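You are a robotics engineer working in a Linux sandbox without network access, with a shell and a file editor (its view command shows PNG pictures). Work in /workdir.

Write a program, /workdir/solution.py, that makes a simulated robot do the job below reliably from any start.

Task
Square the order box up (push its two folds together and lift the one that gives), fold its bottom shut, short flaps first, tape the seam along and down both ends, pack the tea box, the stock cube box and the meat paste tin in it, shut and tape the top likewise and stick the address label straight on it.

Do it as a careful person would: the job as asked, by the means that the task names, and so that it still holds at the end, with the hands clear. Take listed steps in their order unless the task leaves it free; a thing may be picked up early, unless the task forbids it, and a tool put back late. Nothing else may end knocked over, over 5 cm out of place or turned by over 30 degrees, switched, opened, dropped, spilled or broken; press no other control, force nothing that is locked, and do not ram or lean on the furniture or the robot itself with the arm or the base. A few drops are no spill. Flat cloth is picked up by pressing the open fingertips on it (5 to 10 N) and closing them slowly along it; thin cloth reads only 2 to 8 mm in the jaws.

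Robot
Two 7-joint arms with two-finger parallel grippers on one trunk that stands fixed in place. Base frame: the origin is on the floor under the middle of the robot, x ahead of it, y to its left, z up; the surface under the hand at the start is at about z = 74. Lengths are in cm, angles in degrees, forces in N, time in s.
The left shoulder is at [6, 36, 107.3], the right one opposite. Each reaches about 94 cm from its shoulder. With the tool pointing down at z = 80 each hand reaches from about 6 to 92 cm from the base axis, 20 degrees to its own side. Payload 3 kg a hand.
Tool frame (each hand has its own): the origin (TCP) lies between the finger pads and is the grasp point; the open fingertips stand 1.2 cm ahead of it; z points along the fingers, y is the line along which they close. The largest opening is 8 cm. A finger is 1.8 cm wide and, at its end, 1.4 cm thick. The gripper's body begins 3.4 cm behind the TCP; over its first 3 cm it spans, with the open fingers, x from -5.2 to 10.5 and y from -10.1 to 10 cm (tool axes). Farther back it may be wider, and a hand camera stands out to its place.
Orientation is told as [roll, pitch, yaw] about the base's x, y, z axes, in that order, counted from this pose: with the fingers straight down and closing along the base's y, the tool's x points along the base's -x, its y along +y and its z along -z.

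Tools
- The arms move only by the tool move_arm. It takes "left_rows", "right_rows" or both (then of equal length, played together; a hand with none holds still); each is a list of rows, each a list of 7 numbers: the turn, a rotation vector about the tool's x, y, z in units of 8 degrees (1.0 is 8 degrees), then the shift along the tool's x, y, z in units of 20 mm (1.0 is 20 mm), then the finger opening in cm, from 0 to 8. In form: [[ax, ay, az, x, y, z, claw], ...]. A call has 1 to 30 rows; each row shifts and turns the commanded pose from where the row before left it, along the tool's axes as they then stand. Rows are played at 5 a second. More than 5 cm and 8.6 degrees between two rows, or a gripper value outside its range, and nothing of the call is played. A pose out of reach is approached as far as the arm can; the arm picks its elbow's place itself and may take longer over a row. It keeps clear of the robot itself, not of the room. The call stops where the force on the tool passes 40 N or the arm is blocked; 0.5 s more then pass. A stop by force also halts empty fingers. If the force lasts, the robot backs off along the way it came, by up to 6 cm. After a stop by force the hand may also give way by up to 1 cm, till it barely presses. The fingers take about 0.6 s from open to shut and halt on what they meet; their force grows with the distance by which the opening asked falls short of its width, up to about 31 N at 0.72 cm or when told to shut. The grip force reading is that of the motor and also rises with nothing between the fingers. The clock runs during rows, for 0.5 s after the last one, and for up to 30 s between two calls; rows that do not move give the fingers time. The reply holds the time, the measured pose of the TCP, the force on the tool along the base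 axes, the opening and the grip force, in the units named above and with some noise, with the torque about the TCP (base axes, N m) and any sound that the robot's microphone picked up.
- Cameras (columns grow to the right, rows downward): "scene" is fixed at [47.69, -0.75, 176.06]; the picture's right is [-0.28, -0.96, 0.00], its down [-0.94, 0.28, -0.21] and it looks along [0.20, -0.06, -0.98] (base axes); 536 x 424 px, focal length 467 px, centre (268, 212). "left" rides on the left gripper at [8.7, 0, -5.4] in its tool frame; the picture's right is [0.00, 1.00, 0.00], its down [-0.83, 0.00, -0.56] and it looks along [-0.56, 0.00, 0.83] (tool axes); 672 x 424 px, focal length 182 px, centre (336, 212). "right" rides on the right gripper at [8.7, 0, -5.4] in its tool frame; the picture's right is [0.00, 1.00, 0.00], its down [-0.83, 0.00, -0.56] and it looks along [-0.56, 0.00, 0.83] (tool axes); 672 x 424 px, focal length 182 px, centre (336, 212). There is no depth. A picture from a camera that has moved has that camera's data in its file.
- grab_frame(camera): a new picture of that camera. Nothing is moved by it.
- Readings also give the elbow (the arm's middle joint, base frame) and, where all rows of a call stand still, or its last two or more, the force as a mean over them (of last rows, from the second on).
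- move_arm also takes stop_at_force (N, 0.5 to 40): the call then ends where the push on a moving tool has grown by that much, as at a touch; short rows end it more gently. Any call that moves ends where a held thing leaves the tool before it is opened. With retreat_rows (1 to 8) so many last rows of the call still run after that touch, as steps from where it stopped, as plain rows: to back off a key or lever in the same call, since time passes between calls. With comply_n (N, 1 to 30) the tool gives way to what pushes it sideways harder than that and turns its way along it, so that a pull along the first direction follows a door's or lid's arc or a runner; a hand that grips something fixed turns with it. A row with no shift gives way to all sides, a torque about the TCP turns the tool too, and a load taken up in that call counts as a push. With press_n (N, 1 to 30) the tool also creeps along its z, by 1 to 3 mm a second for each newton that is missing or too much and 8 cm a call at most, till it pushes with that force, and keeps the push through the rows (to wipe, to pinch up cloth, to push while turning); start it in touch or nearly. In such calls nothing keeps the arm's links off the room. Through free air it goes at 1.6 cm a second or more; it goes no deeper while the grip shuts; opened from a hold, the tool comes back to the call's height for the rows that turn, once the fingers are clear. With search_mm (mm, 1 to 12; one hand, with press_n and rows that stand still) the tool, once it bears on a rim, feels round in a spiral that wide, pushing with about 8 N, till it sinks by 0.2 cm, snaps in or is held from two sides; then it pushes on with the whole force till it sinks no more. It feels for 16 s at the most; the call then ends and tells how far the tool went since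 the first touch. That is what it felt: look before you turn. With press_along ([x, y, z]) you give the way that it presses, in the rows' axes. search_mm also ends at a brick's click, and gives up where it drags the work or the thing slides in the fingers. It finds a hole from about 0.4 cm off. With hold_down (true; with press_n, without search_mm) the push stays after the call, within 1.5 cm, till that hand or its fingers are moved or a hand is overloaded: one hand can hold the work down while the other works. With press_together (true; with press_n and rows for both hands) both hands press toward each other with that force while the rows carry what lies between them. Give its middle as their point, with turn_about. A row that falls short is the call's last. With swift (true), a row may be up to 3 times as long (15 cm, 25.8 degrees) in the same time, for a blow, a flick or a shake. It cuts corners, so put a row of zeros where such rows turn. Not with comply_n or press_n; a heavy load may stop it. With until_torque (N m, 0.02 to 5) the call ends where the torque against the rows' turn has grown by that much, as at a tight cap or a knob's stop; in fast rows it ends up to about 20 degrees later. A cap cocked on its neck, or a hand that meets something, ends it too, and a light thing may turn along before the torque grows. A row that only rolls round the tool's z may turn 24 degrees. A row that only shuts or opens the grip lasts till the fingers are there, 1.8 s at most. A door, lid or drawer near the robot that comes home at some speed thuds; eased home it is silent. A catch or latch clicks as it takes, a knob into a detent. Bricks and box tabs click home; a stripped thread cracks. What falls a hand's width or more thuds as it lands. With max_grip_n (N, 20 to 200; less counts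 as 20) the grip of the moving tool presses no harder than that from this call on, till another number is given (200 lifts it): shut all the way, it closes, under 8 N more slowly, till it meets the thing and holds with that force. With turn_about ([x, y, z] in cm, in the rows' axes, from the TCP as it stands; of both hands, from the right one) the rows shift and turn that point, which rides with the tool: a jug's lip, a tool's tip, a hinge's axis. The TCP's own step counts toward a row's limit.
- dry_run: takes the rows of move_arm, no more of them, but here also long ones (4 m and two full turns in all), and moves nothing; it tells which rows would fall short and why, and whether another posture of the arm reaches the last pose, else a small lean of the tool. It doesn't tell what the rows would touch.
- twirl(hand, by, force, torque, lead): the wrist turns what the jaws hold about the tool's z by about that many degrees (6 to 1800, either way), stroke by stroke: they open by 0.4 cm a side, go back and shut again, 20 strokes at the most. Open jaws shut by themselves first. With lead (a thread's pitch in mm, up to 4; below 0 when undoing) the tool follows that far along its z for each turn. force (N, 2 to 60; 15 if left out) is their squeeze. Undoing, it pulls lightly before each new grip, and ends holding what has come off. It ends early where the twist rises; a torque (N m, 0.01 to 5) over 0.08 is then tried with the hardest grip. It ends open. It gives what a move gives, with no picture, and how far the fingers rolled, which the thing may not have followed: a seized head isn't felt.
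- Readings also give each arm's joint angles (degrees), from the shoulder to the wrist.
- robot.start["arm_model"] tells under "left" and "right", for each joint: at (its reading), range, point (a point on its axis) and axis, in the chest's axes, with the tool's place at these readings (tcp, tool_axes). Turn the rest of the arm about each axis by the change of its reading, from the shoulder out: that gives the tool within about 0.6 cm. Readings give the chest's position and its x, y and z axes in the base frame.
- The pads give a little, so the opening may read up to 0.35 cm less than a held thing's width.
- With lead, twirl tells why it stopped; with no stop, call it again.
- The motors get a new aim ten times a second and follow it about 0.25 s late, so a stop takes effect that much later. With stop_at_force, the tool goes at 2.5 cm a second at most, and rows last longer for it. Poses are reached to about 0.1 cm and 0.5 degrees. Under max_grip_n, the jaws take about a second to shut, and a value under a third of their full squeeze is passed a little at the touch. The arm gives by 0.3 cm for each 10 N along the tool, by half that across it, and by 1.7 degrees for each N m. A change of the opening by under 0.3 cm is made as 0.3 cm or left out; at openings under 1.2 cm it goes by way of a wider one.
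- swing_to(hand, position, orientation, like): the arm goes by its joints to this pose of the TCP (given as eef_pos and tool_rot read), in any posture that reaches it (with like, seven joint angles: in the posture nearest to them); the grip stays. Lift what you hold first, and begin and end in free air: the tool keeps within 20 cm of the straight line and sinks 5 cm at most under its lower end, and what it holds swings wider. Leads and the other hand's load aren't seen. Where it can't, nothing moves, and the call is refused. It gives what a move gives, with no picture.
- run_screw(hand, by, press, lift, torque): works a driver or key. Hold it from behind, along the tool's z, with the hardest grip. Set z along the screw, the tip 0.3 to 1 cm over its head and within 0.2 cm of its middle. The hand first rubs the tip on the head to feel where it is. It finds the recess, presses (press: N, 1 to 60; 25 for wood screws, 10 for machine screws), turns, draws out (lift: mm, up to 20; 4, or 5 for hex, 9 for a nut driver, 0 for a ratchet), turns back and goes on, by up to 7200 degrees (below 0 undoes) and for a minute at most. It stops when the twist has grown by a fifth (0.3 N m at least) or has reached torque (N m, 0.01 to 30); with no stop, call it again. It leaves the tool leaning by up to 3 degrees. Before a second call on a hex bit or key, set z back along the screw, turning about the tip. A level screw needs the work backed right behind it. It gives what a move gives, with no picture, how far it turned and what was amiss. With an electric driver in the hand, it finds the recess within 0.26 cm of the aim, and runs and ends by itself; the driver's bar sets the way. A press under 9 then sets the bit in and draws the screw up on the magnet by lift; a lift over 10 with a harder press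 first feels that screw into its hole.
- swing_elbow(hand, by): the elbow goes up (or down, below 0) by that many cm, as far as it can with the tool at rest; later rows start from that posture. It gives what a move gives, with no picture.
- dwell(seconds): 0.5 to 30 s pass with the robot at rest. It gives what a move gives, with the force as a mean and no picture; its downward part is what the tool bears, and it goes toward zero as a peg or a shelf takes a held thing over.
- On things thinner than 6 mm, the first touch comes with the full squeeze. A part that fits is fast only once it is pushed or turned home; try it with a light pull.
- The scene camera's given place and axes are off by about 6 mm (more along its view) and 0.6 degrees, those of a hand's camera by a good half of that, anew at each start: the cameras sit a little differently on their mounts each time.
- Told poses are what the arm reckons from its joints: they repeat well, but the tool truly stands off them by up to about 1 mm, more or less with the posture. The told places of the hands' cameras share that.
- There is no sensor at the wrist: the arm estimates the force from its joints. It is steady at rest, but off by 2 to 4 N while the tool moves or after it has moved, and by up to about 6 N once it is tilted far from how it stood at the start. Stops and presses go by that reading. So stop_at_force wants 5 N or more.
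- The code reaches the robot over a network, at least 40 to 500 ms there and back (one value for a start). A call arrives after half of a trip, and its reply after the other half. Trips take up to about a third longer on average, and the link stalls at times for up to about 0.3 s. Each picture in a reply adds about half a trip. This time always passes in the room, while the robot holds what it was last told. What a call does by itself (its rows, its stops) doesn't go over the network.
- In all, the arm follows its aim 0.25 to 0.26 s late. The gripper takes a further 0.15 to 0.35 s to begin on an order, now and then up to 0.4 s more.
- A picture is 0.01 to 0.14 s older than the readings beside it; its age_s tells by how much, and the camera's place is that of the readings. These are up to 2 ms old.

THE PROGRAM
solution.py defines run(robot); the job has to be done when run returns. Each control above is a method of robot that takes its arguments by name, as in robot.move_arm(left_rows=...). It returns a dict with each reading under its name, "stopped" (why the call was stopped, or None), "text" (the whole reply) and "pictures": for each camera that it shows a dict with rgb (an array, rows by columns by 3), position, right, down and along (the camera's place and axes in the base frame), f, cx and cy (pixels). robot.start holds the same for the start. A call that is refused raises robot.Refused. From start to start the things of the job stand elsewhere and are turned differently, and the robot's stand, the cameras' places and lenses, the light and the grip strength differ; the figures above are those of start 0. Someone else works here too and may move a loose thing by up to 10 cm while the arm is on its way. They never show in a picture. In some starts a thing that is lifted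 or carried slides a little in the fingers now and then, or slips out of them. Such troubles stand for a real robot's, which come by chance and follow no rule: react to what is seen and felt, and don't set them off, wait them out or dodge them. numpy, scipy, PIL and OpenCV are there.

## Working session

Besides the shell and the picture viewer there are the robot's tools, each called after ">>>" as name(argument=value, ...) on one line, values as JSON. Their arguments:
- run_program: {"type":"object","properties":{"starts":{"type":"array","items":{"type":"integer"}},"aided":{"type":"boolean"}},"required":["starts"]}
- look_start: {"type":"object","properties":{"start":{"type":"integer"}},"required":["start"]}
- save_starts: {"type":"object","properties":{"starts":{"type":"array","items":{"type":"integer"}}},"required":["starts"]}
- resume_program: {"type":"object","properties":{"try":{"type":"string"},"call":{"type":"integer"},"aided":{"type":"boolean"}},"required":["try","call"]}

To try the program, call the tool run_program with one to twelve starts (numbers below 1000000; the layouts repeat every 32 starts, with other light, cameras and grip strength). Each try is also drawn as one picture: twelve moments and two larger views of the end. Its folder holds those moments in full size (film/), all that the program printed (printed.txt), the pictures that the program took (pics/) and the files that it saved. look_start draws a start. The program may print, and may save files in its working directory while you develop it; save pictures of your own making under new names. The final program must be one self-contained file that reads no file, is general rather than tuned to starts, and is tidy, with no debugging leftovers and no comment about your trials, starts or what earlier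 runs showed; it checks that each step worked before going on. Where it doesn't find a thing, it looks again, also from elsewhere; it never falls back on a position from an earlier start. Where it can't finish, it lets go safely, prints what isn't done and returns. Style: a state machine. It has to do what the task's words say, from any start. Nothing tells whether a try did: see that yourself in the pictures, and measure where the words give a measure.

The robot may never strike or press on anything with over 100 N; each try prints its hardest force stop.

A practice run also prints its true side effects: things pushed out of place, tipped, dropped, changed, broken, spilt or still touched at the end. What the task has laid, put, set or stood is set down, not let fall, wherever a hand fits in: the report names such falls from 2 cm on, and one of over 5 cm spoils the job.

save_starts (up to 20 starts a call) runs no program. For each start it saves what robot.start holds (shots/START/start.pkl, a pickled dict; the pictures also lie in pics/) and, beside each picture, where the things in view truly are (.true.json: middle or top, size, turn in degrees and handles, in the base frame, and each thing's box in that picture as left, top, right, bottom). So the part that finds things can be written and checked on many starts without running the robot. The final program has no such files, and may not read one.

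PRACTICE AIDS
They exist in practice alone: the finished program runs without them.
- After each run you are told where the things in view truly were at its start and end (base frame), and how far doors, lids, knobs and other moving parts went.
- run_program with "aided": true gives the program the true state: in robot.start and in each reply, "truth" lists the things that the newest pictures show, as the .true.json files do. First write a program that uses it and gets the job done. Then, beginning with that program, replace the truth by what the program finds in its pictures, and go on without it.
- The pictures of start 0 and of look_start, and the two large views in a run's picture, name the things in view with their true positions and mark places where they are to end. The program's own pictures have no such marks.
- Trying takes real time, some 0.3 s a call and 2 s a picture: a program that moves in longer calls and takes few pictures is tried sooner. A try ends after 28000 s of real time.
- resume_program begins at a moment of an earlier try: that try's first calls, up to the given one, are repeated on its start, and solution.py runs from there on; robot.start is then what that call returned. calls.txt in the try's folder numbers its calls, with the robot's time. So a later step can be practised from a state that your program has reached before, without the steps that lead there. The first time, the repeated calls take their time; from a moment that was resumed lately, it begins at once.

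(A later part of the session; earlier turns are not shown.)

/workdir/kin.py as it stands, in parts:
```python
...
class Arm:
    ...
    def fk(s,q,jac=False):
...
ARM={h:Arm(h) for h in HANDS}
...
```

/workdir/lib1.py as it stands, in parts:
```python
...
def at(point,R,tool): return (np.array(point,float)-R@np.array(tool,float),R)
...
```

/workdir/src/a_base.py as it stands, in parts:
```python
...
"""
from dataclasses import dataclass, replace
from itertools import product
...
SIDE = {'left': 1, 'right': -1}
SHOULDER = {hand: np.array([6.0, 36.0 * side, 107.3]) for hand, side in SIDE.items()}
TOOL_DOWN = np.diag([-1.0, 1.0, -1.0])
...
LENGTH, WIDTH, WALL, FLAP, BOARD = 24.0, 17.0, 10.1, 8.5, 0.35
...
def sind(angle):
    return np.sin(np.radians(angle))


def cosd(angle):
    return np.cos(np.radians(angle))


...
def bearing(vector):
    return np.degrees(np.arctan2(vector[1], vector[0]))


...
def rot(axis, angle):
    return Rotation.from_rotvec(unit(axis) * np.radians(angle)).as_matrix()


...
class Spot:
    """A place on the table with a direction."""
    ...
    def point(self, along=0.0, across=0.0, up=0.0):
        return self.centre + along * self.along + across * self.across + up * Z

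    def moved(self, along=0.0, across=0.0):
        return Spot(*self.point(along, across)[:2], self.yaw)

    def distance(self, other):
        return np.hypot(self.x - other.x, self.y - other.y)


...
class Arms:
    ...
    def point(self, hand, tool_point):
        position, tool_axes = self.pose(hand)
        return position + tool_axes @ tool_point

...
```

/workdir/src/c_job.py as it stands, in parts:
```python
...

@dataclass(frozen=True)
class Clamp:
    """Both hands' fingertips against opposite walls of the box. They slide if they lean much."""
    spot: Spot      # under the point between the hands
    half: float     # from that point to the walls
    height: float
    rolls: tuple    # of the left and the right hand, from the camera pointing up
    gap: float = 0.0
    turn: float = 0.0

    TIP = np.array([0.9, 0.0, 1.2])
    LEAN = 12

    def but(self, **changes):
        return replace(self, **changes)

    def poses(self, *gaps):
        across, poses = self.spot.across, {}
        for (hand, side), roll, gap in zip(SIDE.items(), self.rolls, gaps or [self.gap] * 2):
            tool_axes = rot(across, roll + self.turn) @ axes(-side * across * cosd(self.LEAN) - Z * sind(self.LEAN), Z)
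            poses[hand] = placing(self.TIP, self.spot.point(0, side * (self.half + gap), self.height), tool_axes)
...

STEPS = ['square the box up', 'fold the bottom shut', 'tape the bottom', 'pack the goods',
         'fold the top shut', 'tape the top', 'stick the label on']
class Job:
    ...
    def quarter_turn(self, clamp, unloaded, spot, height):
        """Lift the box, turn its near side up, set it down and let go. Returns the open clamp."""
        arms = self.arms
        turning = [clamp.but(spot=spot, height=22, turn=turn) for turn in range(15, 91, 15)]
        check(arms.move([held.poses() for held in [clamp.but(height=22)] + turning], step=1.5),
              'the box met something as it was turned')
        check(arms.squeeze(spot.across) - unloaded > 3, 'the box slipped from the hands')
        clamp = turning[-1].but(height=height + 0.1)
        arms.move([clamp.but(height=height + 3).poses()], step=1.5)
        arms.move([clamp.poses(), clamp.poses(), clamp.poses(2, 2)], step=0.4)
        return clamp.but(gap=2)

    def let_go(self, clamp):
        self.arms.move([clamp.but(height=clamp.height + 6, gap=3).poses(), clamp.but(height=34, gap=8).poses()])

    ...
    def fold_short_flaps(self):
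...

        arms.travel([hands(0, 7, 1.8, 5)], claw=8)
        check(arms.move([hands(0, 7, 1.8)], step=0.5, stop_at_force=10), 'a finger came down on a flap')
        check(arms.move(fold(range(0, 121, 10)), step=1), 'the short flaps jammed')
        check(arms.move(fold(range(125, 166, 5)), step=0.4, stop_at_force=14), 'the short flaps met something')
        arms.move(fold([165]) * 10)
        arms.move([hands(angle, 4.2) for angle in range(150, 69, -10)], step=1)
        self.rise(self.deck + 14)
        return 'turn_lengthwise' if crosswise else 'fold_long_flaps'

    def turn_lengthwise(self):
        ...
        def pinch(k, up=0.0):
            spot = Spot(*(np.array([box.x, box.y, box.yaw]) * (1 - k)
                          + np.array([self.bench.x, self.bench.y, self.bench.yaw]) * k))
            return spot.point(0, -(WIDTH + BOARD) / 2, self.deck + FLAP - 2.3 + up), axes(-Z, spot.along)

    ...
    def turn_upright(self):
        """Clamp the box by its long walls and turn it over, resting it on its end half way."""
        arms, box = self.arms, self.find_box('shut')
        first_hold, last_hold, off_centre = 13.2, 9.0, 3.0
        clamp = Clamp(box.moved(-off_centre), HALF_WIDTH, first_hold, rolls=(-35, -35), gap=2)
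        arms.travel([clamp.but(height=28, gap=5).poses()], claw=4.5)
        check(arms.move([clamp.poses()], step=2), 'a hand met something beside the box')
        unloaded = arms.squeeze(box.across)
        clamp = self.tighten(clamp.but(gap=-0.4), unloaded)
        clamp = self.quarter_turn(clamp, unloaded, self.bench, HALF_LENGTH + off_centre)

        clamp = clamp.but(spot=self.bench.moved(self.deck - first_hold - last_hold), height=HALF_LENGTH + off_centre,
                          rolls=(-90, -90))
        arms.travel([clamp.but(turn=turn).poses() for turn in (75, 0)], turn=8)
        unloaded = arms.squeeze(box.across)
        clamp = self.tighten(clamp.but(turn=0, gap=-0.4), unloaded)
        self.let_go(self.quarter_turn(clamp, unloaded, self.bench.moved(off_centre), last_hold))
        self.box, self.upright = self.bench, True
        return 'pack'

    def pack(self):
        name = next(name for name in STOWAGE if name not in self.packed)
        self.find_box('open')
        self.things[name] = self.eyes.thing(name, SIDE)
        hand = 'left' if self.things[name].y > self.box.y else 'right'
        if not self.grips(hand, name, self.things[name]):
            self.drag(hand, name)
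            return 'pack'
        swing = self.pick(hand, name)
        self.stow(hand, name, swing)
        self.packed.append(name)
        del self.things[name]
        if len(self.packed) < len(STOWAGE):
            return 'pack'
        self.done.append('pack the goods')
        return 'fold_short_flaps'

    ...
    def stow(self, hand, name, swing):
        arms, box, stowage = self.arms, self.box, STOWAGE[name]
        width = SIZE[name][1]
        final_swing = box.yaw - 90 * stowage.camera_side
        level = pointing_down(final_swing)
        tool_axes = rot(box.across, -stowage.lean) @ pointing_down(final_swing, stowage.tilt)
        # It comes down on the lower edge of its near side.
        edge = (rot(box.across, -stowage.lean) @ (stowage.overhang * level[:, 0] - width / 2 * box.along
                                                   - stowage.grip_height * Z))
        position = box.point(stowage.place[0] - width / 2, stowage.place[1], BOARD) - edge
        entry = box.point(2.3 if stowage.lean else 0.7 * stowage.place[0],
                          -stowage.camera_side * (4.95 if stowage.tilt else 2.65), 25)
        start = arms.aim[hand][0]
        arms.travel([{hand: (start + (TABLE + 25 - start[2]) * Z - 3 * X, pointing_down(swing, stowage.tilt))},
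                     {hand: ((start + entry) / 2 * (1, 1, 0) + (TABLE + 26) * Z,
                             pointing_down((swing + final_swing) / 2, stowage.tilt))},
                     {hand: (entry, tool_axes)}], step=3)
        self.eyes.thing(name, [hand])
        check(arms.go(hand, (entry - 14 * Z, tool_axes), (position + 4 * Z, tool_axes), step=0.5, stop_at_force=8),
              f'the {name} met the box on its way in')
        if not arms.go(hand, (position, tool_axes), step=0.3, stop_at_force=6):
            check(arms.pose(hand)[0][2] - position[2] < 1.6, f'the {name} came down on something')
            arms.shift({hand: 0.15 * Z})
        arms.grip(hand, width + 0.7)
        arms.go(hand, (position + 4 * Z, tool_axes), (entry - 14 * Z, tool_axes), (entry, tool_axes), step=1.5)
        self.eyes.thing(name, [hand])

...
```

```bash
cd /workdir && cat src/b_stub.py src/d_dev.py mk.py
```

```text
SIZE = {'tea box': (10.0, 5.5, 4.0), 'stock cube box': (7.5, 4.8, 2.8), 'meat paste tin': (5.4, 5.4, 3.8),
        'label feeder': (12.0, 12.0, 7.6), 'tape gun': (37.0, 17.0, 5.8)}
class Eyes:
    def __init__(self, robot): self.robot = robot

# ================= development harness =================
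import pickle, json, base64, traceback
LOG=open('log.txt','w')
def log(*a): print(*a,file=LOG,flush=True)
def r1(v,n=1): return str(np.round(np.asarray(v,float),n).tolist()).replace(', ',',')
class Spy:
    def __init__(s,r,n=0):
        s.r=r; s.start=r.start; s.Refused=r.Refused; s.n=n; s.truth={}; s.npic=0; s.shots=[]; s.note(r.start); s.clock=r.start.get('clock',0); s.tag=''
    def note(s,o):
        for x in o.get('truth') or []: s.truth[x['name']]=x
    def __getattr__(s,k):
        f=getattr(s.r,k)
        def g(**kw):
            s.n+=1; o=f(**kw); s.note(o); s.clock=o.get('clock',s.clock)
            if k=='move_arm':
                t=f"{s.n} t{s.clock:.0f}"
                for h in SIDE:
                    if h+'_rows' in kw: t+=f" {h[0]}{r1(np.array(o[h+'_eef_pos'])-[0,0,74])} F{np.round(o[h+'_wrist_force']).astype(int).tolist()} w{o[h+'_width']:.2f}".replace(', ',',')+(f" q{np.round(o[h+'_joint angles']).astype(int).tolist()}".replace(', ',',') if JOINTS or o['stopped'] and 'changed by' not in o['stopped'] else '')
                ex=[l for l in o['text'].split('\n') if not l.startswith(('left','right','chest','clock','stop'))]
                st=o['stopped'] or ''
                log(t,'TOUCH' if 'changed by as much' in st else st[:200],' | '.join(ex)[:200])
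            elif k=='grab_frame':
                p=o['pictures'][kw['camera']]; s.npic+=1
                s.shots.append(dict(n=s.n,cam=kw['camera'],tag=s.tag,truth=o.get('truth'),**{a:np.array(p[a]) for a in ('position','right','down','along','f','cx','cy')}))
                pickle.dump(s.shots,open('shots.pkl','wb'))
            elif k=='dry_run': log(s.n,'dry',o['text'][:150])
            return o
        return g
    def state(s):
        o=''
        for n,t in sorted(s.truth.items()):
            if 'now' in t and abs(t['now'])>1.5 and n not in('order box back wall','order box right wall'): o+=''.join(w[0] for w in n.split()[2:])+f"{t['now']:.0f} "
        t=s.truth.get('order box')
        return o+str(t and (t['centre'],t['yaw'],t['tilt']))
def true_box(T,shape,near):
    t=T['order box']; c=np.array(t['centre'])
    if shape=='flat':
        a=t['yaw']+90; return Spot(*(c-8.5*heading(a+90))[:2],a)
    if shape=='lying':
        a=t['yaw']+90; return Spot(*(c-8.85*cosd(T['order box left wall']['now'])*heading(a+90))[:2],a)
    l,r,k=[np.array(T[f'order box {n} wall']['centre']) for n in ('left','right','back')]
    a=near.yaw+wrap(bearing(l-r)-near.yaw,180)
    return Spot(*((l+r)/2)[:2],a)
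def true_thing(T,name):
    if name=='tape gun':
        t=T['red tape gun']; return Spot(*(np.array(t['handles'][0])+6.1*heading(t['yaw']))[:2],t['yaw'])
    t=T[name]; return Spot(*t['centre'][:2],t['yaw'])
class TrueEyes(Eyes):
    def box(s,shape,near,upright):
        s.robot.tag=f'box:{shape}:{int(upright)}'
        for h in SIDE: s.robot.grab_frame(camera=h)
        b=true_box(s.robot.truth,shape,near); log('   BOX',shape,r1([b.x,b.y,b.yaw]),s.robot.state()); return b
    def thing(s,name,hands):
        s.robot.tag='thing:'+name
        if len(hands)==1: s.robot.grab_frame(camera=list(hands)[0])
        s.robot.truth.setdefault('red tape gun',dict(centre=[0,0,0],handles=[[61.8,-56.9,76.9]],yaw=16,tilt=0))
        t=s.robot.truth['red tape gun' if name=='tape gun' else name]; log('   THING',name,t['centre'],t['yaw'],t['tilt'])
        return true_thing(s.robot.truth,name)
class DevJob(Job):
    def step(s,state):
        spy=s.arms.robot
        d={k:v for k,v in s.__dict__.items() if k not in('arms','eyes')}
        e={k:v for k,v in s.eyes.__dict__.items() if k!='robot' and k!='arms'}
        blob=plain(dict(state=state,job=d,eyes=e,claw=s.arms.claw,aim=s.arms.aim,reading={k:v for k,v in s.arms.reading.items() if k not in('pictures','truth','arm_model')},truth=spy.truth,n=spy.n))
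        pickle.dump(blob,open(f'state_{spy.n}.pkl','wb'))
        log(f'== {state} call {spy.n} t{spy.clock:.0f}')
        if state in STOP and s.started: raise SystemExit
        s.started=True
        try: return super().step(state)
        except Setback as e:
            log('SETBACK',e)
            if HALT: print('SETBACK',state,e); raise SystemExit
            raise
def plain(x):
    if isinstance(x,Spot): return ('Spot',x.x,x.y,x.yaw)
    if isinstance(x,dict): return {k:plain(v) for k,v in x.items()}
    return x
def unplain(x):
    if isinstance(x,tuple) and len(x)==4 and isinstance(x[0],str) and x[0]=='Spot': return Spot(*x[1:])
    if isinstance(x,dict): return {k:unplain(v) for k,v in x.items()}
    return x
def run(robot):
    B=unplain(pickle.loads(base64.b64decode(RESUME))) if RESUME else None
    spy=Spy(robot,B['n'] if B else 0)
    if B: spy.start=B['reading']; spy.truth={**B['truth'],**spy.truth}
    job=DevJob(spy)
    if TRUE: job.eyes.__class__=TrueEyes
    if B:
        job.__dict__.update(B['job']); job.eyes.__dict__.update(B['eyes']); job.arms.claw=B['claw']; job.arms.aim=B['aim']
    job.started=False
    try:
        if 'experiment' in globals(): experiment(job,spy)
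        else: job.run(*([B['state']] if B else []))
    except SystemExit: pass
    except Exception: print(traceback.format_exc()[-900:])
    log('END',spy.state())
import sys,argparse,base64,glob,os
p=argparse.ArgumentParser(); p.add_argument('-r',nargs=2); p.add_argument('--stop',default=''); p.add_argument('--final',action='store_true'); p.add_argument('--see',action='store_true'); p.add_argument('--go',action='store_true'); p.add_argument('-j',action='store_true'); p.add_argument('-e')
a=p.parse_args(); S='/workdir/src/'
vis='b_vision.py' if os.path.exists(S+'b_vision.py') else 'b_stub.py'
s=''.join(open(S+f).read() for f in ('a_base.py',vis,'c_job.py'))
if not a.final:
    R=''
    if a.r:
        d=glob.glob(f'/workdir/runs/{int(a.r[0]):03d}_*')[0]; R=base64.b64encode(open(f'{d}/state_{a.r[1]}.pkl','rb').read()).decode(); print(d,a.r[1])
    s+=f"\nRESUME={R!r}; STOP={a.stop.split(',')!r}; TRUE={not a.see}; HALT={not a.go}; JOINTS={a.j}\n"+open(S+'d_dev.py').read()
    if a.e: s+=open(a.e).read()
open('/workdir/solution.py','w').write(s); compile(s,'solution.py','exec')
```

```bash
cd /workdir && cat kin.py && cat vis.py zoom.py && ls runs/050_start2 runs/050_start2/pics runs/050_start2/film && cat runs/050_start2/log.txt | cut -c1-220
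```

```text
import pickle,numpy as np
from scipy.spatial.transform import Rotation as Rot
from scipy.optimize import least_squares
exec(open('/workdir/lib1.py').read())
S=pickle.load(open('/workdir/shots/2/start.pkl','rb'))
class Arm:
    def __init__(s,h):
        m=S['arm_model'][h]; s.at=np.array(m['at']); s.lo,s.hi=np.array(m['range']).T; s.pt=np.array(m['point'])+[0,0,107.3]; s.ax=np.array(m['axis']); s.ax/=np.linalg.norm(s.ax,axis=1)[:,None]
        s.tcp=np.array(m['tcp'])+[0,0,107.3]; s.R=R0.copy(); s.h=h
    def fk(s,q,jac=False):
        R=np.eye(3); t=np.zeros(3); P=[]; A=[]
        for i in range(7):
            P.append(R@s.pt[i]+t); A.append(R@s.ax[i])
            Q=Rot.from_rotvec(s.ax[i]*np.radians(q[i]-s.at[i])).as_matrix()
            t=t+R@(s.pt[i]-Q@s.pt[i]); R=R@Q
        p=R@s.tcp+t; P=np.array(P); A=np.array(A)
        if jac: return p,R@s.R,np.vstack([np.cross(A,p-P).T,20*A.T]),P
        return p,R@s.R
    def ik(s,pose,q,n=60,null=.15):
        q=np.array(q,float); mid=(s.lo+s.hi)/2; half=(s.hi-s.lo)/2
        for i in range(n):
            p,R,J,P=s.fk(q,True); e=np.r_[pose[0]-p,20*Rot.from_matrix(pose[1]@R.T).as_rotvec()]
            Ji=J.T@np.linalg.inv(J@J.T+.5*np.eye(6)); x=(q-mid)/half
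            d=Ji@e+(np.eye(7)-Ji@J)@(-null*x**5)*(i<n-8)
            d*=min(1,.25/np.abs(d).max()); q=np.clip(q+np.degrees(d),s.lo,s.hi)
        return q,np.linalg.norm(e)
    def margin(s,q): return np.minimum(q-s.lo,s.hi-q).min()
ARM={h:Arm(h) for h in HANDS}
def track(h,poses,q):
    out=[]
    for P in poses:
        q,e=ARM[h].ik(P,q,30); out.append((q.round().astype(int).tolist(),round(e,1)))
    return out
if __name__=='__main__':
    print(ARM['right'].fk([-20, 59, 13, 24, 11, 123, 5])[0])
    for Mx,My,yaw in ((67,-6,0),(67,-6,-15),(62,-6,0),(67,-14,-10),(72,-10,-20)):
        M=np.array([Mx,My,74.]); e=head(yaw); l=np.cross(Z,e); print(Mx,My,yaw)
        G=lambda x,z,t: at(M+x*e+z*Z,rot(l,-t)@frame(l,x=Z),[-19.2,-3.3,0])
        path=[G(15,22,0),G(13.6,12.5,0),G(12,20,0),G(0,20,0),G(-12,20,0),G(-13.6,18,30),G(-13.6,15,60),G(-13.6,12,70),G(-13.6,12,35)]
        for r in track('right',path,[-12,44,9,94,83,89,42])[1::2]: print('   ',r)
import json,numpy as np,cv2
from PIL import Image
def load(f):
    f=f.replace('.png',''); d=json.load(open(f+'.json')); d={k:np.array(v) for k,v in d.items()}; d['rgb']=np.array(Image.open(f+'.png').convert('RGB')); return d
def proj(c,P):
    q=np.asarray(P,float)-c['position']; z=q@c['along']
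    return np.stack([c['cx']+c['f']*(q@c['right'])/z,c['cy']+c['f']*(q@c['down'])/z],-1)
def ortho(c,o,a,b,ra,rb,s):
    A,B=np.meshgrid(np.arange(ra[0],ra[1],1/s),np.arange(rb[0],rb[1],1/s))
    P=np.array(o)+A[...,None]*np.array(a)+B[...,None]*np.array(b)
    uv=(proj(c,P)-.5).astype(np.float32)
    im=cv2.remap(c['rgb'],uv[...,0],uv[...,1],cv2.INTER_CUBIC)
    return im
def grid(im,ra,rb,s,step=2):
    im=im.copy(); ov=im.copy()
    for x in np.arange(np.ceil(ra[0]/step)*step,ra[1],step):
        k=int((x-ra[0])*s); cv2.line(ov,(k,0),(k,im.shape[0]),(0,255,255),1)
    for x in np.arange(np.ceil(rb[0]/step)*step,rb[1],step):
        k=int((x-rb[0])*s); cv2.line(ov,(0,k),(im.shape[1],k),(0,255,255),1)
    im=cv2.addWeighted(ov,.35,im,.65,0)
    for x in np.arange(np.ceil(ra[0]/step)*step,ra[1],step): cv2.putText(im,f'{x:g}',(int((x-ra[0])*s)+2,12),0,.4,(0,0,255))
    for x in np.arange(np.ceil(rb[0]/step)*step,rb[1],step): cv2.putText(im,f'{x:g}',(2,int((x-rb[0])*s)-2),0,.4,(0,0,255))
    return im
import sys
from PIL import Image
# zoom.py out scale file[:l,t,r,b] ...
out=sys.argv[1]; sc=float(sys.argv[2]); ims=[]
for a in sys.argv[3:]:
    f,_,c=a.partition(':'); im=Image.open(f).convert('RGB')
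    if c: im=im.crop(tuple(int(x) for x in c.split(',')))
    ims.append(im.resize((int(im.width*sc),int(im.height*sc)),Image.LANCZOS))
w=max(i.width for i in ims); h=max(i.height for i in ims)
nc=max(1,min(len(ims),1700//w)); nr=-(-len(ims)//nc)
W=Image.new('RGB',(w*nc,h*nr))
for k,i in enumerate(ims): W.paste(i,((k%nc)*w,(k//nc)*h))
W.save(out)
runs/050_start2:
calls.txt
film
film.png
log.txt
pics
printed.txt
shots.pkl
solution.py
state_118.pkl
state_125.pkl

runs/050_start2/film:
00_225s.png
01_237s.png
02_237s.png
03_249s.png
04_249s.png
05_263s.png
06_263s.png
07_279s.png
08_279s.png
09_298s.png
10_298s.png
11_309s.png

runs/050_start2/pics:
157_left.json
157_left.png
158_right.json
158_right.png
165_left.json
165_left.png
166_right.json
166_right.png
168_right.json
168_right.png
175_right.json
175_right.png
== pack call 118 t270
119 t274 l[49.0,15.6,39.0] F[2,0,0] w8.00 r[48.9,-28.2,38.9] F[2,-2,1] w8.00  
   BOX open [62.0,-6.3,-14.3] bbf90 fbf90 lbf90 lw88 rbf90 ([60.2, -14.8, 79.2], 166.0, 90)
   THING stock cube box [71.2, -34.9, 75.4] -179.0 0
122 t277 r[69.7,-33.5,6.1] F[0,-2,2] w0.97  
123 t279 r[69.7,-33.4,4.3] F[2,-1,2] w0.97 TOUCH 
124 t281 r[67.8,-31.5,4.3] F[3,-2,4] w0.94  
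125 t282 r[67.7,-31.4,23.7] F[2,0,1] w0.97  
== pack call 125 t282
126 t284 l[49.1,15.7,38.9] F[1,0,0] w8.00 r[49.0,-28.3,38.8] F[4,-1,0] w8.00  
   BOX open [62.0,-6.3,-14.3] bbf90 fbf90 lbf90 lw88 rbf90 ([60.2, -14.8, 79.2], 166.0, 90)
   THING stock cube box [69.4, -33.3, 75.4] -179.0 0
129 t287 r[72.1,-33.3,13.1] F[0,-1,1] w8.00  
   THING stock cube box [69.4, -33.3, 75.4] -179.0 0
131 t288 r[72.0,-33.2,6.1] F[0,-2,2] w7.22  
132 t290 r[72.0,-33.2,2.1] F[2,-2,3] w7.22  
133 t292 r[72.1,-33.2,2.1] F[1,-2,3] w4.68  
134 t294 r[72.0,-33.2,10.1] F[1,0,0] w4.68  
135 t298 r[65.1,-4.4,25.1] F[1,-1,-1] w4.68  
   THING stock cube box [64.6, -7.0, 98.4] -104.0 20
137 t306 r[65.2,-4.4,10.0] F[1,-2,0] w4.68  
138 t308 r[65.5,-4.6,7.4] F[2,-1,0] w4.68  the right forearm leant on something, up to 10 N
139 t309 r[66.1,-4.3,7.8] F[2,-1,-1] w4.68 q[34,39,-7,108,-28,20,-20] stopped in row 5 (right hand): the arm was blocked (forearm on something outside); the commanded pose is now the measured one the right forearm leant 
SETBACK the stock cube box came down on something
END bbf90 fbf90 lbf90 lw88 rbf90 ([60.2, -14.8, 79.2], 166.0, 90)
```

View /workdir/runs/050_start2/film/11_309s.png

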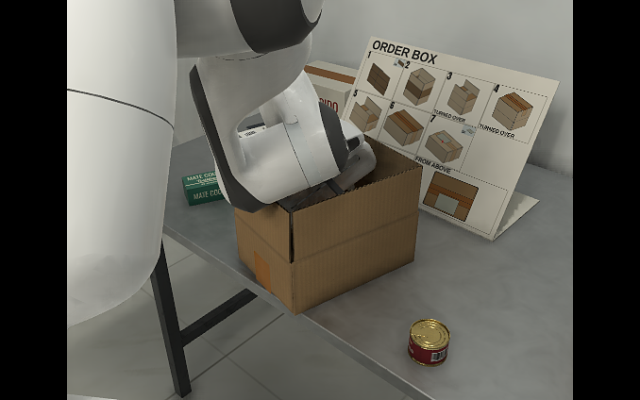

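```bash
cd /workdir && python -c "
from kin import *
a=ARM['right']
for q in ([34,39,-7,108,-28,20,-20],):
    p,R,J,P=a.fk(q,True)
    print(p-[0,0,74]); print(R.round(2)); print((P-[0,0,74]).round(1))
    print(((P-p)@R).round(1))
print(a.lo,a.hi)
print(ARM['left'].lo,ARM['left'].hi)
"
```

```text
[65.86031411 -5.11169218  6.96813209]
[[-0.27 -0.9   0.34]
 [-0.96  0.25 -0.08]
 [-0.02 -0.35 -0.94]]
[[  6.  -36.   33.3]
 [  6.  -36.   33.3]
 [ 22.5 -24.9  57.9]
 [ 28.3 -22.2  52.7]
 [ 53.9 -10.7  25.2]
 [ 53.9 -10.7  25.2]
 [ 62.4  -4.3  16.3]]
[[ 45.3  36.9 -42.6]
 [ 45.3  36.9 -42.6]
 [ 29.8  16.3 -60.9]
 [ 25.7  13.5 -54.3]
 [  8.3   3.  -20.7]
 [  8.3   3.  -20.7]
 [ -0.    0.  -10. ]]
[-164.  -99. -164.    6. -164.  -33. -209.] [164.  99. 164. 174. 164. 179. 119.]
[-164.  -99. -164.    6. -164.  -33. -209.] [164.  99. 164. 174. 164. 179. 119.]
```

```bash
cd /workdir && cat lib1.py | head -40; cat > k3.py <<'EOF'
from kin import *
import itertools
exec(open('src/a_base.py').read().split('# ------------------------------------------------------------------ motion')[0])
def pointing_down(swing, tilt=0.0): return rot(Z, swing) @ TOOL_DOWN @ rot(Y, -tilt)
def joint6(h,q):
    a=ARM[h]; R=np.eye(3); t=np.zeros(3)
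    for i in range(6):
        p=R@a.pt[i]+t; ax=R@a.ax[i]
        if i==4: fore=ax
        Q=Rot.from_rotvec(a.ax[i]*np.radians(q[i]-a.at[i])).as_matrix(); t=t+R@(a.pt[i]-Q@a.pt[i]); R=R@Q
    return p,ax,fore
def housing(h,q,sign):
    p,ax,fore=joint6(h,q); ax=ax*sign; u=np.cross(ax,fore)
    pts=[]
    for s in np.arange(-5,9.6,1.0):
        r=4.8 if s<2 else 5.3 if s<8 else 4.6
        for a in range(0,360,10): pts.append(p+s*ax+r*(cosd(a)*u+sind(a)*fore))
    return np.array(pts)
def flapclear(pts,box,top=18.8,near=0):
    L=(pts-box.centre)@np.column_stack([box.along,box.across,Z])
    dz=np.maximum(L[:,2]-top,0)
    out={}
    for n,(i,c,hl) in dict(near=(0,-12.2,8.5),far=(0,12.2,8.5),left=(1,8.7,12),right=(1,-8.7,12)).items():
        d=np.sqrt((L[:,i]-c)**2+np.maximum(abs(L[:,1-i])-hl,0)**2+dz**2)
        close=(abs(L[:,i]-c)<0.7)&(abs(L[:,1-i])<hl)
        out[n]=round(float(min(d.min(),(L[close,2]-top).min() if close.any() else 99)),1)
    return out
if __name__=='__main__':
    box=Spot(62,-6.3,-14.3)
    q=np.array([34,39,-7,108,-28,20,-20.]); p,ax,fore=joint6('right',q); print(p-[0,0,74],ax,fore)
    off=np.array([66.1,-4.3,81.8])-ARM['right'].fk(q)[0]
    for sg in (1,-1): print(sg,flapclear(housing('right',q,sg)+off,box))
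EOF
python k3.py
```

```text
import numpy as np, time
from scipy.spatial.transform import Rotation as Rot
X,Y,Z=np.eye(3)
R0=np.diag([-1.,1.,-1.])
HANDS=('left','right')
def rpy2R(rpy): return Rot.from_euler('xyz',rpy,degrees=True).as_matrix()@R0
def unit(v): v=np.array(v,float); return v/np.linalg.norm(v)
def rot(axis,deg): return Rot.from_rotvec(unit(axis)*np.radians(deg)).as_matrix()
def sind(a): return np.sin(np.radians(a))
def cosd(a): return np.cos(np.radians(a))
def head(a): return np.array([cosd(a),sind(a),0])
def frame(z,x=None,y=None):
    z=unit(z)
    if y is not None:
        y=np.array(y,float); y=unit(y-z*(y@z)); x=np.cross(y,z)
    else:
        x=np.array(x,float); x=unit(x-z*(x@z)); y=np.cross(z,x)
    return np.column_stack([x,y,z])
def at(point,R,tool): return (np.array(point,float)-R@np.array(tool,float),R)
def look(cam,target,right):
    al=unit(np.array(target,float)-cam); r=np.array(right,float); r=unit(r-al*(r@al)); d=np.cross(al,r)
    Ct=np.column_stack([[0,1,0],[-0.8273,0,-0.5617],[-0.5617,0,0.8273]])
    u,_,vt=np.linalg.svd(np.column_stack([r,d,al])@Ct.T); R=u@vt
    return at(cam,R,[8.7,0,-5.4])
class Bot:
    def __init__(s,robot):
        s.r=robot; s.last=robot.start; s.claw={h:min(8,robot.start[h+'_width']) for h in HANDS}
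        s.truth={}; s.note(robot.start); s.cmd={h:s.pose(h) for h in HANDS}; s.quiet=False
    def note(s,o):
        if 'left_eef_pos' in o: s.last=o
        for x in o.get('truth') or []: s.truth[x['name']]=x
        return o
    def pose(s,h): return np.array(s.last[h+'_eef_pos'],float), rpy2R(s.last[h+'_tool_rot'])
    def force(s,h): return np.array(s.last[h+'_wrist_force'])
    def steps(s,h,wps,v,w):
        p,R=s.cmd[h]; out=[]
        for q,Q in wps:
            n=max(1,int(np.ceil(max(np.linalg.norm(q-p)/v,np.degrees(Rot.from_matrix(R.T@Q).magnitude())/w)-1e-6)))
            out.append(n); p,R=q,Q
        return out
[ 53.87999951 -10.66690652  25.17810791] [-0.75626768  0.56831434 -0.3241574 ] [ 0.51181367  0.20522772 -0.8342232 ]
1 {'near': 0.0, 'far': 13.4, 'left': 7.6, 'right': 2.3}
-1 {'near': 2.2, 'far': 11.0, 'left': 9.2, 'right': 2.8}
```

```bash
cd /workdir && cat > k4.py <<'EOF'
from k3 import *
def outline(opening):
    P=itertools.product
    body=P((-2.2,2.2),(-10,10),(-3.4,-10)); block=P((-5.2,),(-1.5,1.5),(-4.6,-8)); cam=P((8,10.5),(-1.5,1.5),(-4.6,-7.5))
    return np.array([*body,*block,*cam],float)
def ev(h,box,al,ac,hh,side,tilt,lean,dyaw=0,q0=None):
    R=rot(box.across,lean)@pointing_down(box.yaw-90*side+dyaw,tilt); p=box.point(al,ac,hh)
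    q=q0 or ([20,30,0,110,0,60,0] if h=='right' else [-20,30,0,110,0,60,0])
    for k in np.linspace(0,1,5):
        q,e=ARM[h].ik((p+(1-k)*20*Z,rot(box.across,lean*k)@pointing_down((box.yaw-90*side+dyaw)*min(1,k*2),tilt*k)),q,30)
    L=(p+outline(6)@R.T-box.centre)@np.column_stack([box.along,box.across,Z])
    return q.round().astype(int).tolist(),round(e,1),flapclear(housing(h,q,1),box),'hand',round(12-abs(L[:,0]).max(),1),round(8.5-L[:,1].max(),1),round(8.5+L[:,1].min(),1)
if __name__=='__main__':
  for box in (Spot(62,-6,-14),Spot(62,-16,-14),Spot(62,2,-14),Spot(62,-6,10)):
    print(box)
    print(' old cube',*ev('right',box,3.6,2.4,3.2,-1,0,-20))
    print(' cube near',*ev('right',box,-3.3,2.4,3.2,-1,0,20))
    print(' tin t18',*ev('right',box,1.4,4.6,3.6,-1,18,0))
    print(' tin t18 l8',*ev('right',box,0.4,4.6,3.8,-1,18,8))
    print(' tin up',*ev('right',box,1.4,3,3.6,-1,0,0))
    print(' tin camleft t18',*ev('right',box,1.4,-4.6,3.6,1,18,0))
    print(' tea',*ev('left',box,1.7,-2.65,3.85,1,0,0))
    print(' tea camright',*ev('left',box,1.7,2.65,3.85,-1,0,0))
EOF
python k4.py
```

```text
Spot(x=62, y=-6, yaw=-14)
 old cube [33, 44, -5, 104, -31, 19, -18] 0.0 {'near': -4.4, 'far': 11.7, 'left': 7.5, 'right': -2.3} hand 0.2 0.9 0.4
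 cube near [17, 47, 14, 94, 4, 55, -51] 0.0 {'near': 4.2, 'far': 9.2, 'left': 5.0, 'right': 1.4} hand 0.5 0.9 0.4
 tin t18 [11, 46, 19, 105, 2, 20, -55] 0.0 {'near': -0.1, 'far': 11.4, 'left': 6.1, 'right': -2.9} hand 0.6 0.4 0.8
 tin t18 l8 [9, 46, 21, 102, 8, 29, -59] 0.0 {'near': 2.5, 'far': 10.5, 'left': 6.2, 'right': -2.0} hand 0.3 0.4 0.8
 tin up [21, 45, 9, 98, -10, 37, -41] 0.0 {'near': 1.0, 'far': 10.5, 'left': 4.6, 'right': 1.1} hand 0.6 0.3 1.0
 tin camleft t18 [80, 73, -64, 97, 55, 66, 103] 0.0 {'near': -1.0, 'far': 14.6, 'left': -0.3, 'right': 3.2} hand 0.6 0.8 0.4
 tea [19, 58, 26, 79, -29, 50, -51] 0.0 {'near': 2.6, 'far': 9.3, 'left': 0.4, 'right': 6.0} hand 0.3 0.7 0.6
 tea camright [65, 60, -40, 84, 45, 52, 88] 0.0 {'near': 2.2, 'far': 14.9, 'left': 0.5, 'right': 6.0} hand 0.3 0.7 0.6
Spot(x=62, y=-16, yaw=-14)
 old cube [27, 40, -9, 115, -31, 11, -25] 0.0 {'near': -4.6, 'far': 12.5, 'left': 6.3, 'right': -1.9} hand 0.2 0.9 0.4
 cube near [12, 41, 10, 105, 6, 52, -60] 0.0 {'near': 4.2, 'far': 10.3, 'left': 3.9, 'right': 2.5} hand 0.5 0.9 0.4
 tin t18 [2, 41, 19, 114, 10, 18, -70] 0.0 {'near': 0.6, 'far': 13.0, 'left': 4.1, 'right': -2.5} hand 0.6 0.4 0.8
 tin t18 l8 [2, 41, 19, 111, 16, 28, -72] 0.0 {'near': 3.1, 'far': 11.9, 'left': 4.8, 'right': -1.0} hand 0.3 0.4 0.8
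 tin up [15, 39, 6, 109, -8, 32, -50] 0.0 {'near': 0.8, 'far': 11.5, 'left': 3.3, 'right': 1.5} hand 0.6 0.3 1.0
 tin camleft t18 [75, 67, -62, 107, 52, 57, 94] 0.0 {'near': -0.4, 'far': 14.8, 'left': -2.4, 'right': 4.0} hand 0.6 0.8 0.4
 tea [36, 73, 18, 45, -19, 63, -54] 0.0 {'near': 2.4, 'far': 9.7, 'left': 0.5, 'right': 5.7} hand 0.3 0.7 0.6
 tea camright [64, 72, -42, 60, 46, 63, 99] 0.0 {'near': 2.5, 'far': 13.8, 'left': 0.5, 'right': 7.6} hand 0.3 0.7 0.6
Spot(x=62, y=2, yaw=-14)
 old cube [37, 50, -3, 93, -30, 27, -16] 0.0 {'near': -4.3, 'far': 11.4, 'left': 7.8, 'right': -2.6} hand 0.2 0.9 0.4
 cube near [22, 54, 16, 81, 2, 59, -44] 0.0 {'near': 4.3, 'far': 8.5, 'left': 5.9, 'right': 0.5} hand 0.5 0.9 0.4
 tin t18 [18, 51, 18, 94, -3, 23, -45] 0.0 {'near': -0.6, 'far': 10.4, 'left': 7.4, 'right': -3.0} hand 0.6 0.4 0.8
 tin t18 l8 [16, 52, 21, 92, 4, 32, -50] 0.0 {'near': 2.0, 'far': 9.5, 'left': 7.4, 'right': -2.4} hand 0.3 0.4 0.8
 tin up [27, 52, 10, 86, -11, 44, -35] 0.0 {'near': 1.1, 'far': 9.9, 'left': 5.5, 'right': 0.9} hand 0.6 0.3 1.0
 tin camleft t18 [80, 77, -66, 85, 56, 73, 111] 0.0 {'near': -0.8, 'far': 13.9, 'left': 1.3, 'right': 2.8} hand 0.6 0.8 0.4
 tea [10, 51, 27, 93, -30, 43, -54] 0.0 {'near': 2.4, 'far': 9.7, 'left': 0.5, 'right': 5.7} hand 0.3 0.7 0.6
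 tea camright [60, 52, -35, 97, 40, 45, 81] 0.0 {'near': 1.8, 'far': 14.6, 'left': 0.5, 'right': 5.0} hand 0.3 0.7 0.6
Spot(x=62, y=-6, yaw=10)
 old cube [27, 44, 0, 107, -31, 11, -43] 0.0 {'near': -5.1, 'far': 14.5, 'left': 3.2, 'right': -1.7} hand 0.2 0.9 0.4
 cube near [18, 47, 13, 94, -4, 59, -68] 0.0 {'near': 4.3, 'far': 11.2, 'left': 3.1, 'right': 3.5} hand 0.5 0.9 0.4
 tin t18 [7, 46, 23, 103, 2, 28, -78] 0.0 {'near': 1.2, 'far': 13.9, 'left': 3.3, 'right': 0.0} hand 0.6 0.4 0.8
 tin t18 l8 [8, 47, 22, 100, 5, 39, -79] 0.0 {'near': 3.4, 'far': 12.6, 'left': 4.4, 'right': 1.2} hand 0.3 0.4 0.8
 tin up [19, 44, 12, 100, -14, 37, -61] 0.0 {'near': 0.6, 'far': 12.8, 'left': 1.7, 'right': 2.4} hand 0.6 0.3 1.0
 tin camleft t18 [75, 64, -54, 99, 42, 51, 87] 0.0 {'near': -0.5, 'far': 14.0, 'left': -2.8, 'right': 4.9} hand 0.6 0.8 0.4
 tea [20, 58, 23, 77, -25, 50, -30] 0.0 {'near': 4.2, 'far': 6.0, 'left': 0.4, 'right': 8.3} hand 0.3 0.7 0.6
 tea camright [77, 69, -56, 86, 63, 60, 104] 0.0 {'near': 2.4, 'far': 13.3, 'left': 0.4, 'right': 8.1} hand 0.3 0.6 0.6
```

```bash
cd /workdir && cat > k5.py <<'EOF'
from k4 import *
for x,y in ((62,-6),(60,-18),(65,2)):
  for rel in (20,10):
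    box=Spot(x,y,round(bearing(np.array([x-6,y+36]))-rel))
    print(box)
    print(' cube near',*ev('right',box,-3.3,2.4,3.6,-1,0,20))
    print(' tin t20',*ev('right',box,1.3,4.8,4.5,-1,20,0))
    print(' tin t14',*ev('right',box,1.3,4.3,4.5,-1,14,0))
    print(' tea',*ev('left',box,1.7,-2.65,4.5,1,0,0))
for x,y in ((62,-6),(60,-18),(65,2)):
    box=Spot(x,y,-12);print(box)
    print(' tin t14',*ev('right',box,1.3,4.3,4.5,-1,14,0))
    print(' tin t10',*ev('right',box,1.3,3.9,4.5,-1,10,0))
EOF
python k5.py
```

```text
Spot(x=62, y=-6, yaw=8)
 cube near [18, 46, 13, 94, -3, 59, -67] 0.0 {'near': 4.6, 'far': 11.2, 'left': 3.6, 'right': 3.5} hand 0.5 0.9 0.4
 tin t20 [6, 46, 24, 104, 5, 27, -79] 0.0 {'near': 1.6, 'far': 14.2, 'left': 4.2, 'right': -0.1} hand 0.7 0.4 0.9
 tin t14 [11, 44, 20, 104, -1, 30, -73] 0.0 {'near': 1.9, 'far': 13.8, 'left': 3.7, 'right': 0.8} hand 0.7 0.3 0.8
 tea [20, 57, 23, 78, -26, 50, -32] 0.0 {'near': 4.3, 'far': 6.6, 'left': 1.1, 'right': 8.4} hand 0.3 0.6 0.6
Spot(x=62, y=-6, yaw=18)
 cube near [18, 46, 13, 94, -6, 60, -74] 0.0 {'near': 4.7, 'far': 11.9, 'left': 2.9, 'right': 4.5} hand 0.5 0.9 0.4
 tin t20 [6, 46, 25, 104, 4, 32, -88] 0.0 {'near': 1.2, 'far': 15.1, 'left': 3.8, 'right': 2.4} hand 0.7 0.4 0.9
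 tin t14 [10, 44, 21, 103, -1, 32, -82] 0.0 {'near': 2.2, 'far': 14.7, 'left': 3.3, 'right': 2.5} hand 0.7 0.3 0.8
 tea [21, 57, 22, 77, -24, 50, -23] 0.0 {'near': 5.4, 'far': 5.3, 'left': 1.1, 'right': 9.3} hand 0.3 0.6 0.6
Spot(x=60, y=-18, yaw=-2)
 cube near [13, 37, 7, 111, 4, 51, -71] 0.0 {'near': 4.6, 'far': 11.6, 'left': 3.2, 'right': 4.1} hand 0.5 0.9 0.4
 tin t20 [0, 36, 21, 119, 19, 21, -90] 0.0 {'near': 1.1, 'far': 15.2, 'left': 3.6, 'right': 2.8} hand 0.7 0.4 0.9
 tin t14 [5, 35, 16, 119, 11, 22, -81] 0.0 {'near': 2.1, 'far': 14.6, 'left': 3.3, 'right': 2.3} hand 0.7 0.3 0.8
 tea [38, 74, 17, 44, -18, 64, -41] 0.0 {'near': 3.5, 'far': 7.9, 'left': 1.1, 'right': 7.4} hand 0.3 0.7 0.6
Spot(x=60, y=-18, yaw=8)
 cube near [14, 36, 6, 112, 0, 52, -78] 0.0 {'near': 4.8, 'far': 12.3, 'left': 2.5, 'right': 5.0} hand 0.5 0.9 0.4
 tin t20 [0, 36, 21, 119, 19, 25, -99] 0.0 {'near': 0.9, 'far': 14.9, 'left': 3.3, 'right': 3.6} hand 0.7 0.4 0.9
 tin t14 [4, 35, 16, 119, 11, 25, -90] 0.0 {'near': 1.8, 'far': 15.4, 'left': 2.7, 'right': 4.2} hand 0.7 0.3 0.8
 tea [38, 74, 16, 43, -17, 65, -32] 0.0 {'near': 4.3, 'far': 6.6, 'left': 1.1, 'right': 8.4} hand 0.3 0.7 0.6
Spot(x=65, y=2, yaw=13)
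 cube near [23, 59, 15, 71, -7, 70, -66] 0.0 {'near': 4.6, 'far': 11.1, 'left': 3.7, 'right': 3.4} hand 0.5 0.9 0.4
 tin t20 [13, 55, 24, 86, -1, 36, -75] 0.0 {'near': 1.5, 'far': 13.8, 'left': 4.5, 'right': -1.3} hand 0.7 0.4 0.9
 tin t14 [17, 54, 21, 84, -5, 39, -70] 0.0 {'near': 1.8, 'far': 13.5, 'left': 3.9, 'right': 0.2} hand 0.7 0.3 0.8
 tea [13, 54, 22, 84, -25, 47, -33] 0.0 {'near': 4.2, 'far': 6.8, 'left': 1.1, 'right': 8.2} hand 0.3 0.6 0.7
Spot(x=65, y=2, yaw=23)
 cube near [24, 58, 16, 72, -10, 71, -74] 0.0 {'near': 4.7, 'far': 11.9, 'left': 2.9, 'right': 4.4} hand 0.5 0.9 0.4
 tin t20 [13, 56, 26, 85, -2, 41, -84] 0.0 {'near': 1.3, 'far': 14.7, 'left': 4.0, 'right': 1.6} hand 0.7 0.4 0.9
 tin t14 [16, 55, 22, 84, -6, 42, -80] 0.0 {'near': 2.1, 'far': 14.5, 'left': 3.3, 'right': 2.1} hand 0.7 0.3 0.8
 tea [13, 53, 21, 84, -23, 47, -25] 0.0 {'near': 5.2, 'far': 5.5, 'left': 1.1, 'right': 9.1} hand 0.3 0.7 0.6
Spot(x=62, y=-6, yaw=-12)
 tin t14 [14, 44, 16, 104, 0, 24, -53] 0.0 {'near': 0.9, 'far': 11.7, 'left': 5.9, 'right': -1.2} hand 0.7 0.3 0.8
 tin t10 [16, 44, 14, 103, -3, 28, -50] 0.0 {'near': 1.2, 'far': 11.4, 'left': 5.7, 'right': -0.3} hand 0.7 0.3 0.8
Spot(x=60, y=-18, yaw=-12)
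 tin t14 [5, 36, 15, 119, 11, 20, -71] 0.0 {'near': 1.8, 'far': 13.6, 'left': 3.8, 'right': 0.2} hand 0.7 0.3 0.8
 tin t10 [8, 35, 11, 119, 6, 22, -65] 0.0 {'near': 1.8, 'far': 13.2, 'left': 3.7, 'right': 0.7} hand 0.7 0.3 0.8
Spot(x=65, y=2, yaw=-12)
 tin t14 [20, 54, 16, 86, -4, 33, -46] 0.0 {'near': 0.6, 'far': 10.9, 'left': 6.8, 'right': -1.3} hand 0.7 0.3 0.8
 tin t10 [22, 54, 14, 84, -6, 37, -44] 0.0 {'near': 1.1, 'far': 10.8, 'left': 6.5, 'right': -0.4} hand 0.7 0.3 0.8
```

```bash
cd /workdir && python - <<'EOF'
import re
p='src/a_base.py'; s=open(p).read()
s=s.replace('''    def distance(self, other):''','''    def toward(self, other, share):
        return Spot(*(mine + share * (theirs - mine) for mine, theirs in zip(astuple(self), astuple(other))))

    def distance(self, other):''').replace('import dataclass, replace','import astuple, dataclass, replace')
open(p,'w').write(s)
p='src/c_job.py'; s=open(p).read()
s=s.replace('''turning = [clamp.but(spot=spot, height=22, turn=turn) for turn in range(15, 91, 15)]''','''turning = [clamp.but(spot=clamp.spot.toward(spot, turn / 90), height=22, turn=turn) for turn in range(15, 91, 15)]''')
s=s.replace('''            spot = Spot(*(np.array([box.x, box.y, box.yaw]) * (1 - k)
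                          + np.array([self.bench.x, self.bench.y, self.bench.yaw]) * k))
''','''            spot = box.toward(self.bench, k)
''')
s=s.replace("return 'turn_lengthwise' if crosswise else 'fold_long_flaps'","return 'turn_lengthwise'")
s=s.replace('''        self.let_go(self.quarter_turn(clamp, unloaded, self.bench.moved(off_centre), last_hold))
        self.box, self.upright = self.bench, True''','''        # In line with the right arm, the open box leaves room for its wrist between the flaps.
        packing = replace(self.bench, yaw=bearing(self.bench.centre - SHOULDER['right']) - 10)
        self.let_go(self.quarter_turn(clamp, unloaded, packing.moved(off_centre), last_hold))
        self.box, self.upright = packing, True''')
a=s.index("@dataclass(frozen=True)\nclass Stowage"); b=s.index("STEPS = [")
s=s[:a]+'''@dataclass(frozen=True)
class Stowage:
    """How one of the goods is held and where it goes on the floor of the box."""
    hand: str           # its camera points to the long wall on its own side
    place: tuple        # the middle of the thing, along and across the box
    overhang: float     # how far that lies from the TCP toward the camera
    grip_height: float  # the TCP above its underside
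    tilt: float = 0.0   # of the hand alone, toward its camera
    lean: float = 0.0   # of hand and thing, away from the robot


# The hand all but fills the box, and the short flaps sweep its ends when they are
# creased. So the goods go in near the middle, the lowest first.
STOWAGE = {
    'stock cube box': Stowage('right', (-3.8, -0.4), 2.7, 2.3, lean=20.0),
    'meat paste tin': Stowage('right', (1.3, 5.15), -0.7, 3.3, tilt=16.0),
    'tea box': Stowage('left', (1.8, -3.05), -0.4, 3.7),
}

'''+s[b:]
s=s.replace('''        hand = 'left' if self.things[name].y > self.box.y else 'right'
''','''        hand = STOWAGE[name].hand
''')
a=s.index("        final_swing = box.yaw - 90"); b=s.index("        start = arms.aim[hand][0]")
s=s[:a]+'''        final_swing = box.yaw - 90 * SIDE[hand]
        lean = rot(box.across, stowage.lean)
        tool_axes = lean @ pointing_down(final_swing, stowage.tilt)
        # It comes down on the lower edge of its far side.
        edge = lean @ (stowage.overhang * SIDE[hand] * box.across + width / 2 * box.along - stowage.grip_height * Z)
        position = box.point(stowage.place[0] + width / 2, stowage.place[1], BOARD + 0.2) - edge
        entry = box.point(0.65 * (position - box.centre) @ box.along, (position - box.centre) @ box.across, 25)
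'''+s[b:]
open(p,'w').write(s)
EOF
python mk.py -r 46 98 --stop fold_short_flaps -j
```

```text
/workdir/runs/046_start2 98
```

>>> resume_program(try="runs/046_start2", call=98, aided=true)

```text
start 2: the program ran to its end; ended at 343 s after 54 calls; force stops 0; side effects: order tin is still touched; picture: runs/051_start2/film.png
truly, at the start (base frame, cm): order box middle [66.0, 3.9, 74.2], turned -78.0 degrees; tea box middle [62.3, 26.2, 76.0], turned -25.0 degrees; order box inside top [61.6, 3.0, 82.8], turned -78.0 degrees; stock cube box middle [71.2, -34.9, 75.4], turned -179.0 degrees; meat paste tin middle [55.9, -30.9, 75.9], turned -151.0 degrees; address label middle [80.3, 27.4, 81.5], turned -104.0 degrees; order box left wall middle [65.3, 7.3, 74.9], turned to 2.0 degrees (shut 90.0, open 0.0); order box left bottom flap middle [56.5, 5.5, 74.9], turned to 0.0 degrees (shut 90.0, open 0.0); order box left top flap middle [74.1, 9.1, 74.9], turned to 0.0 degrees (shut 90.0, open 0.0); order box back bottom flap middle [60.2, -14.7, 75.2], turned to 0.0 degrees (shut 90.0, open 0.0); order box right bottom flap middle [61.3, -18.0, 74.5], turned to -0.0 degrees (shut 90.0, open 0.0); label feeder middle [82.8, 26.7, 77.7], turned -104.0 degrees; order box back wall middle [69.4, -12.8, 75.2], turned to 178.0 degrees (shut 90.0, open 0.0); order box front bottom flap middle [56.8, 2.0, 74.2], turned to 0.0 degrees (shut 90.0, open 0.0); order box right wall middle [70.1, -16.2, 74.5], turned to 2.0 degrees (shut 90.0, open 0.0); order box front top flap middle [75.2, 5.7, 74.2], turned to 0.0 degrees (shut 90.0, open 0.0)
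truly, at the end (base frame, cm): order box middle [64.7, -14.7, 79.2], turned -164.0 degrees; tea box middle [62.3, 26.2, 76.0], turned -25.0 degrees; order box inside top [62.3, -6.3, 74.8], turned -164.0 degrees; stock cube box middle [58.8, -7.4, 76.1], turned -75.0 degrees; meat paste tin middle [61.8, -1.2, 79.1], turned -73.0 degrees; address label middle [80.3, 27.4, 81.5], turned -104.0 degrees; order box back wall middle [59.3, 1.8, 79.2], turned to 92.2 degrees (shut 90.0, open 0.0); order box back bottom flap middle [60.5, -2.3, 74.2], turned to 90.2 degrees (shut 90.0, open 0.0); order box back top flap middle [59.3, 1.8, 88.6], turned to 0.5 degrees (shut 90.0, open 0.0); order box left bottom flap middle [69.6, -4.4, 74.6], turned to 89.9 degrees (shut 90.0, open 0.0); order box front bottom flap middle [63.5, -10.5, 74.2], turned to 90.2 degrees (shut 90.0, open 0.0); order box right bottom flap middle [54.4, -8.4, 74.6], turned to 89.9 degrees (shut 90.0, open 0.0); order box left wall middle [73.7, -3.1, 79.2], turned to 87.8 degrees (shut 90.0, open 0.0); order box left top flap middle [73.7, -3.1, 88.2], turned to 0.0 degrees (shut 90.0, open 0.0); order box right wall middle [50.3, -9.8, 79.2], turned to 87.8 degrees (shut 90.0, open 0.0); order box front top flap middle [64.7, -14.7, 88.6], turned to 0.2 degrees (shut 90.0, open 0.0)
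truly, parts that move: order box left wall turns from 90 (shut) to 0 (open) degrees: 2 at the start, 2 to 87.8 on the way, 87.8 at the end; order box left bottom flap turns from 90 (shut) to 0 (open) degrees: 0 at the start, 0 to 90 on the way, 89.9 at the end; order box left top flap turns from 90 (shut) to 0 (open) degrees: 0 at the start, 0 to 0 on the way, 0 at the end; order box back bottom flap turns from 90 (shut) to 0 (open) degrees: 0 at the start, 0 to 90.3 on the way, 90.2 at the end; order box right bottom flap turns from 90 (shut) to 0 (open) degrees: -0 at the start, -0 to 91 on the way, 89.9 at the end; order box back wall turns from 90 (shut) to 0 (open) degrees: 178 at the start, 92.2 to 178 on the way, 92.2 at the end; order box front bottom flap turns from 90 (shut) to 0 (open) degrees: 0 at the start, 0 to 90.2 on the way, 90.2 at the end; order box right wall turns from 90 (shut) to 0 (open) degrees: 2 at the start, 2 to 87.8 on the way, 87.8 at the end
SETBACK pack the meat paste tin came down on something
```

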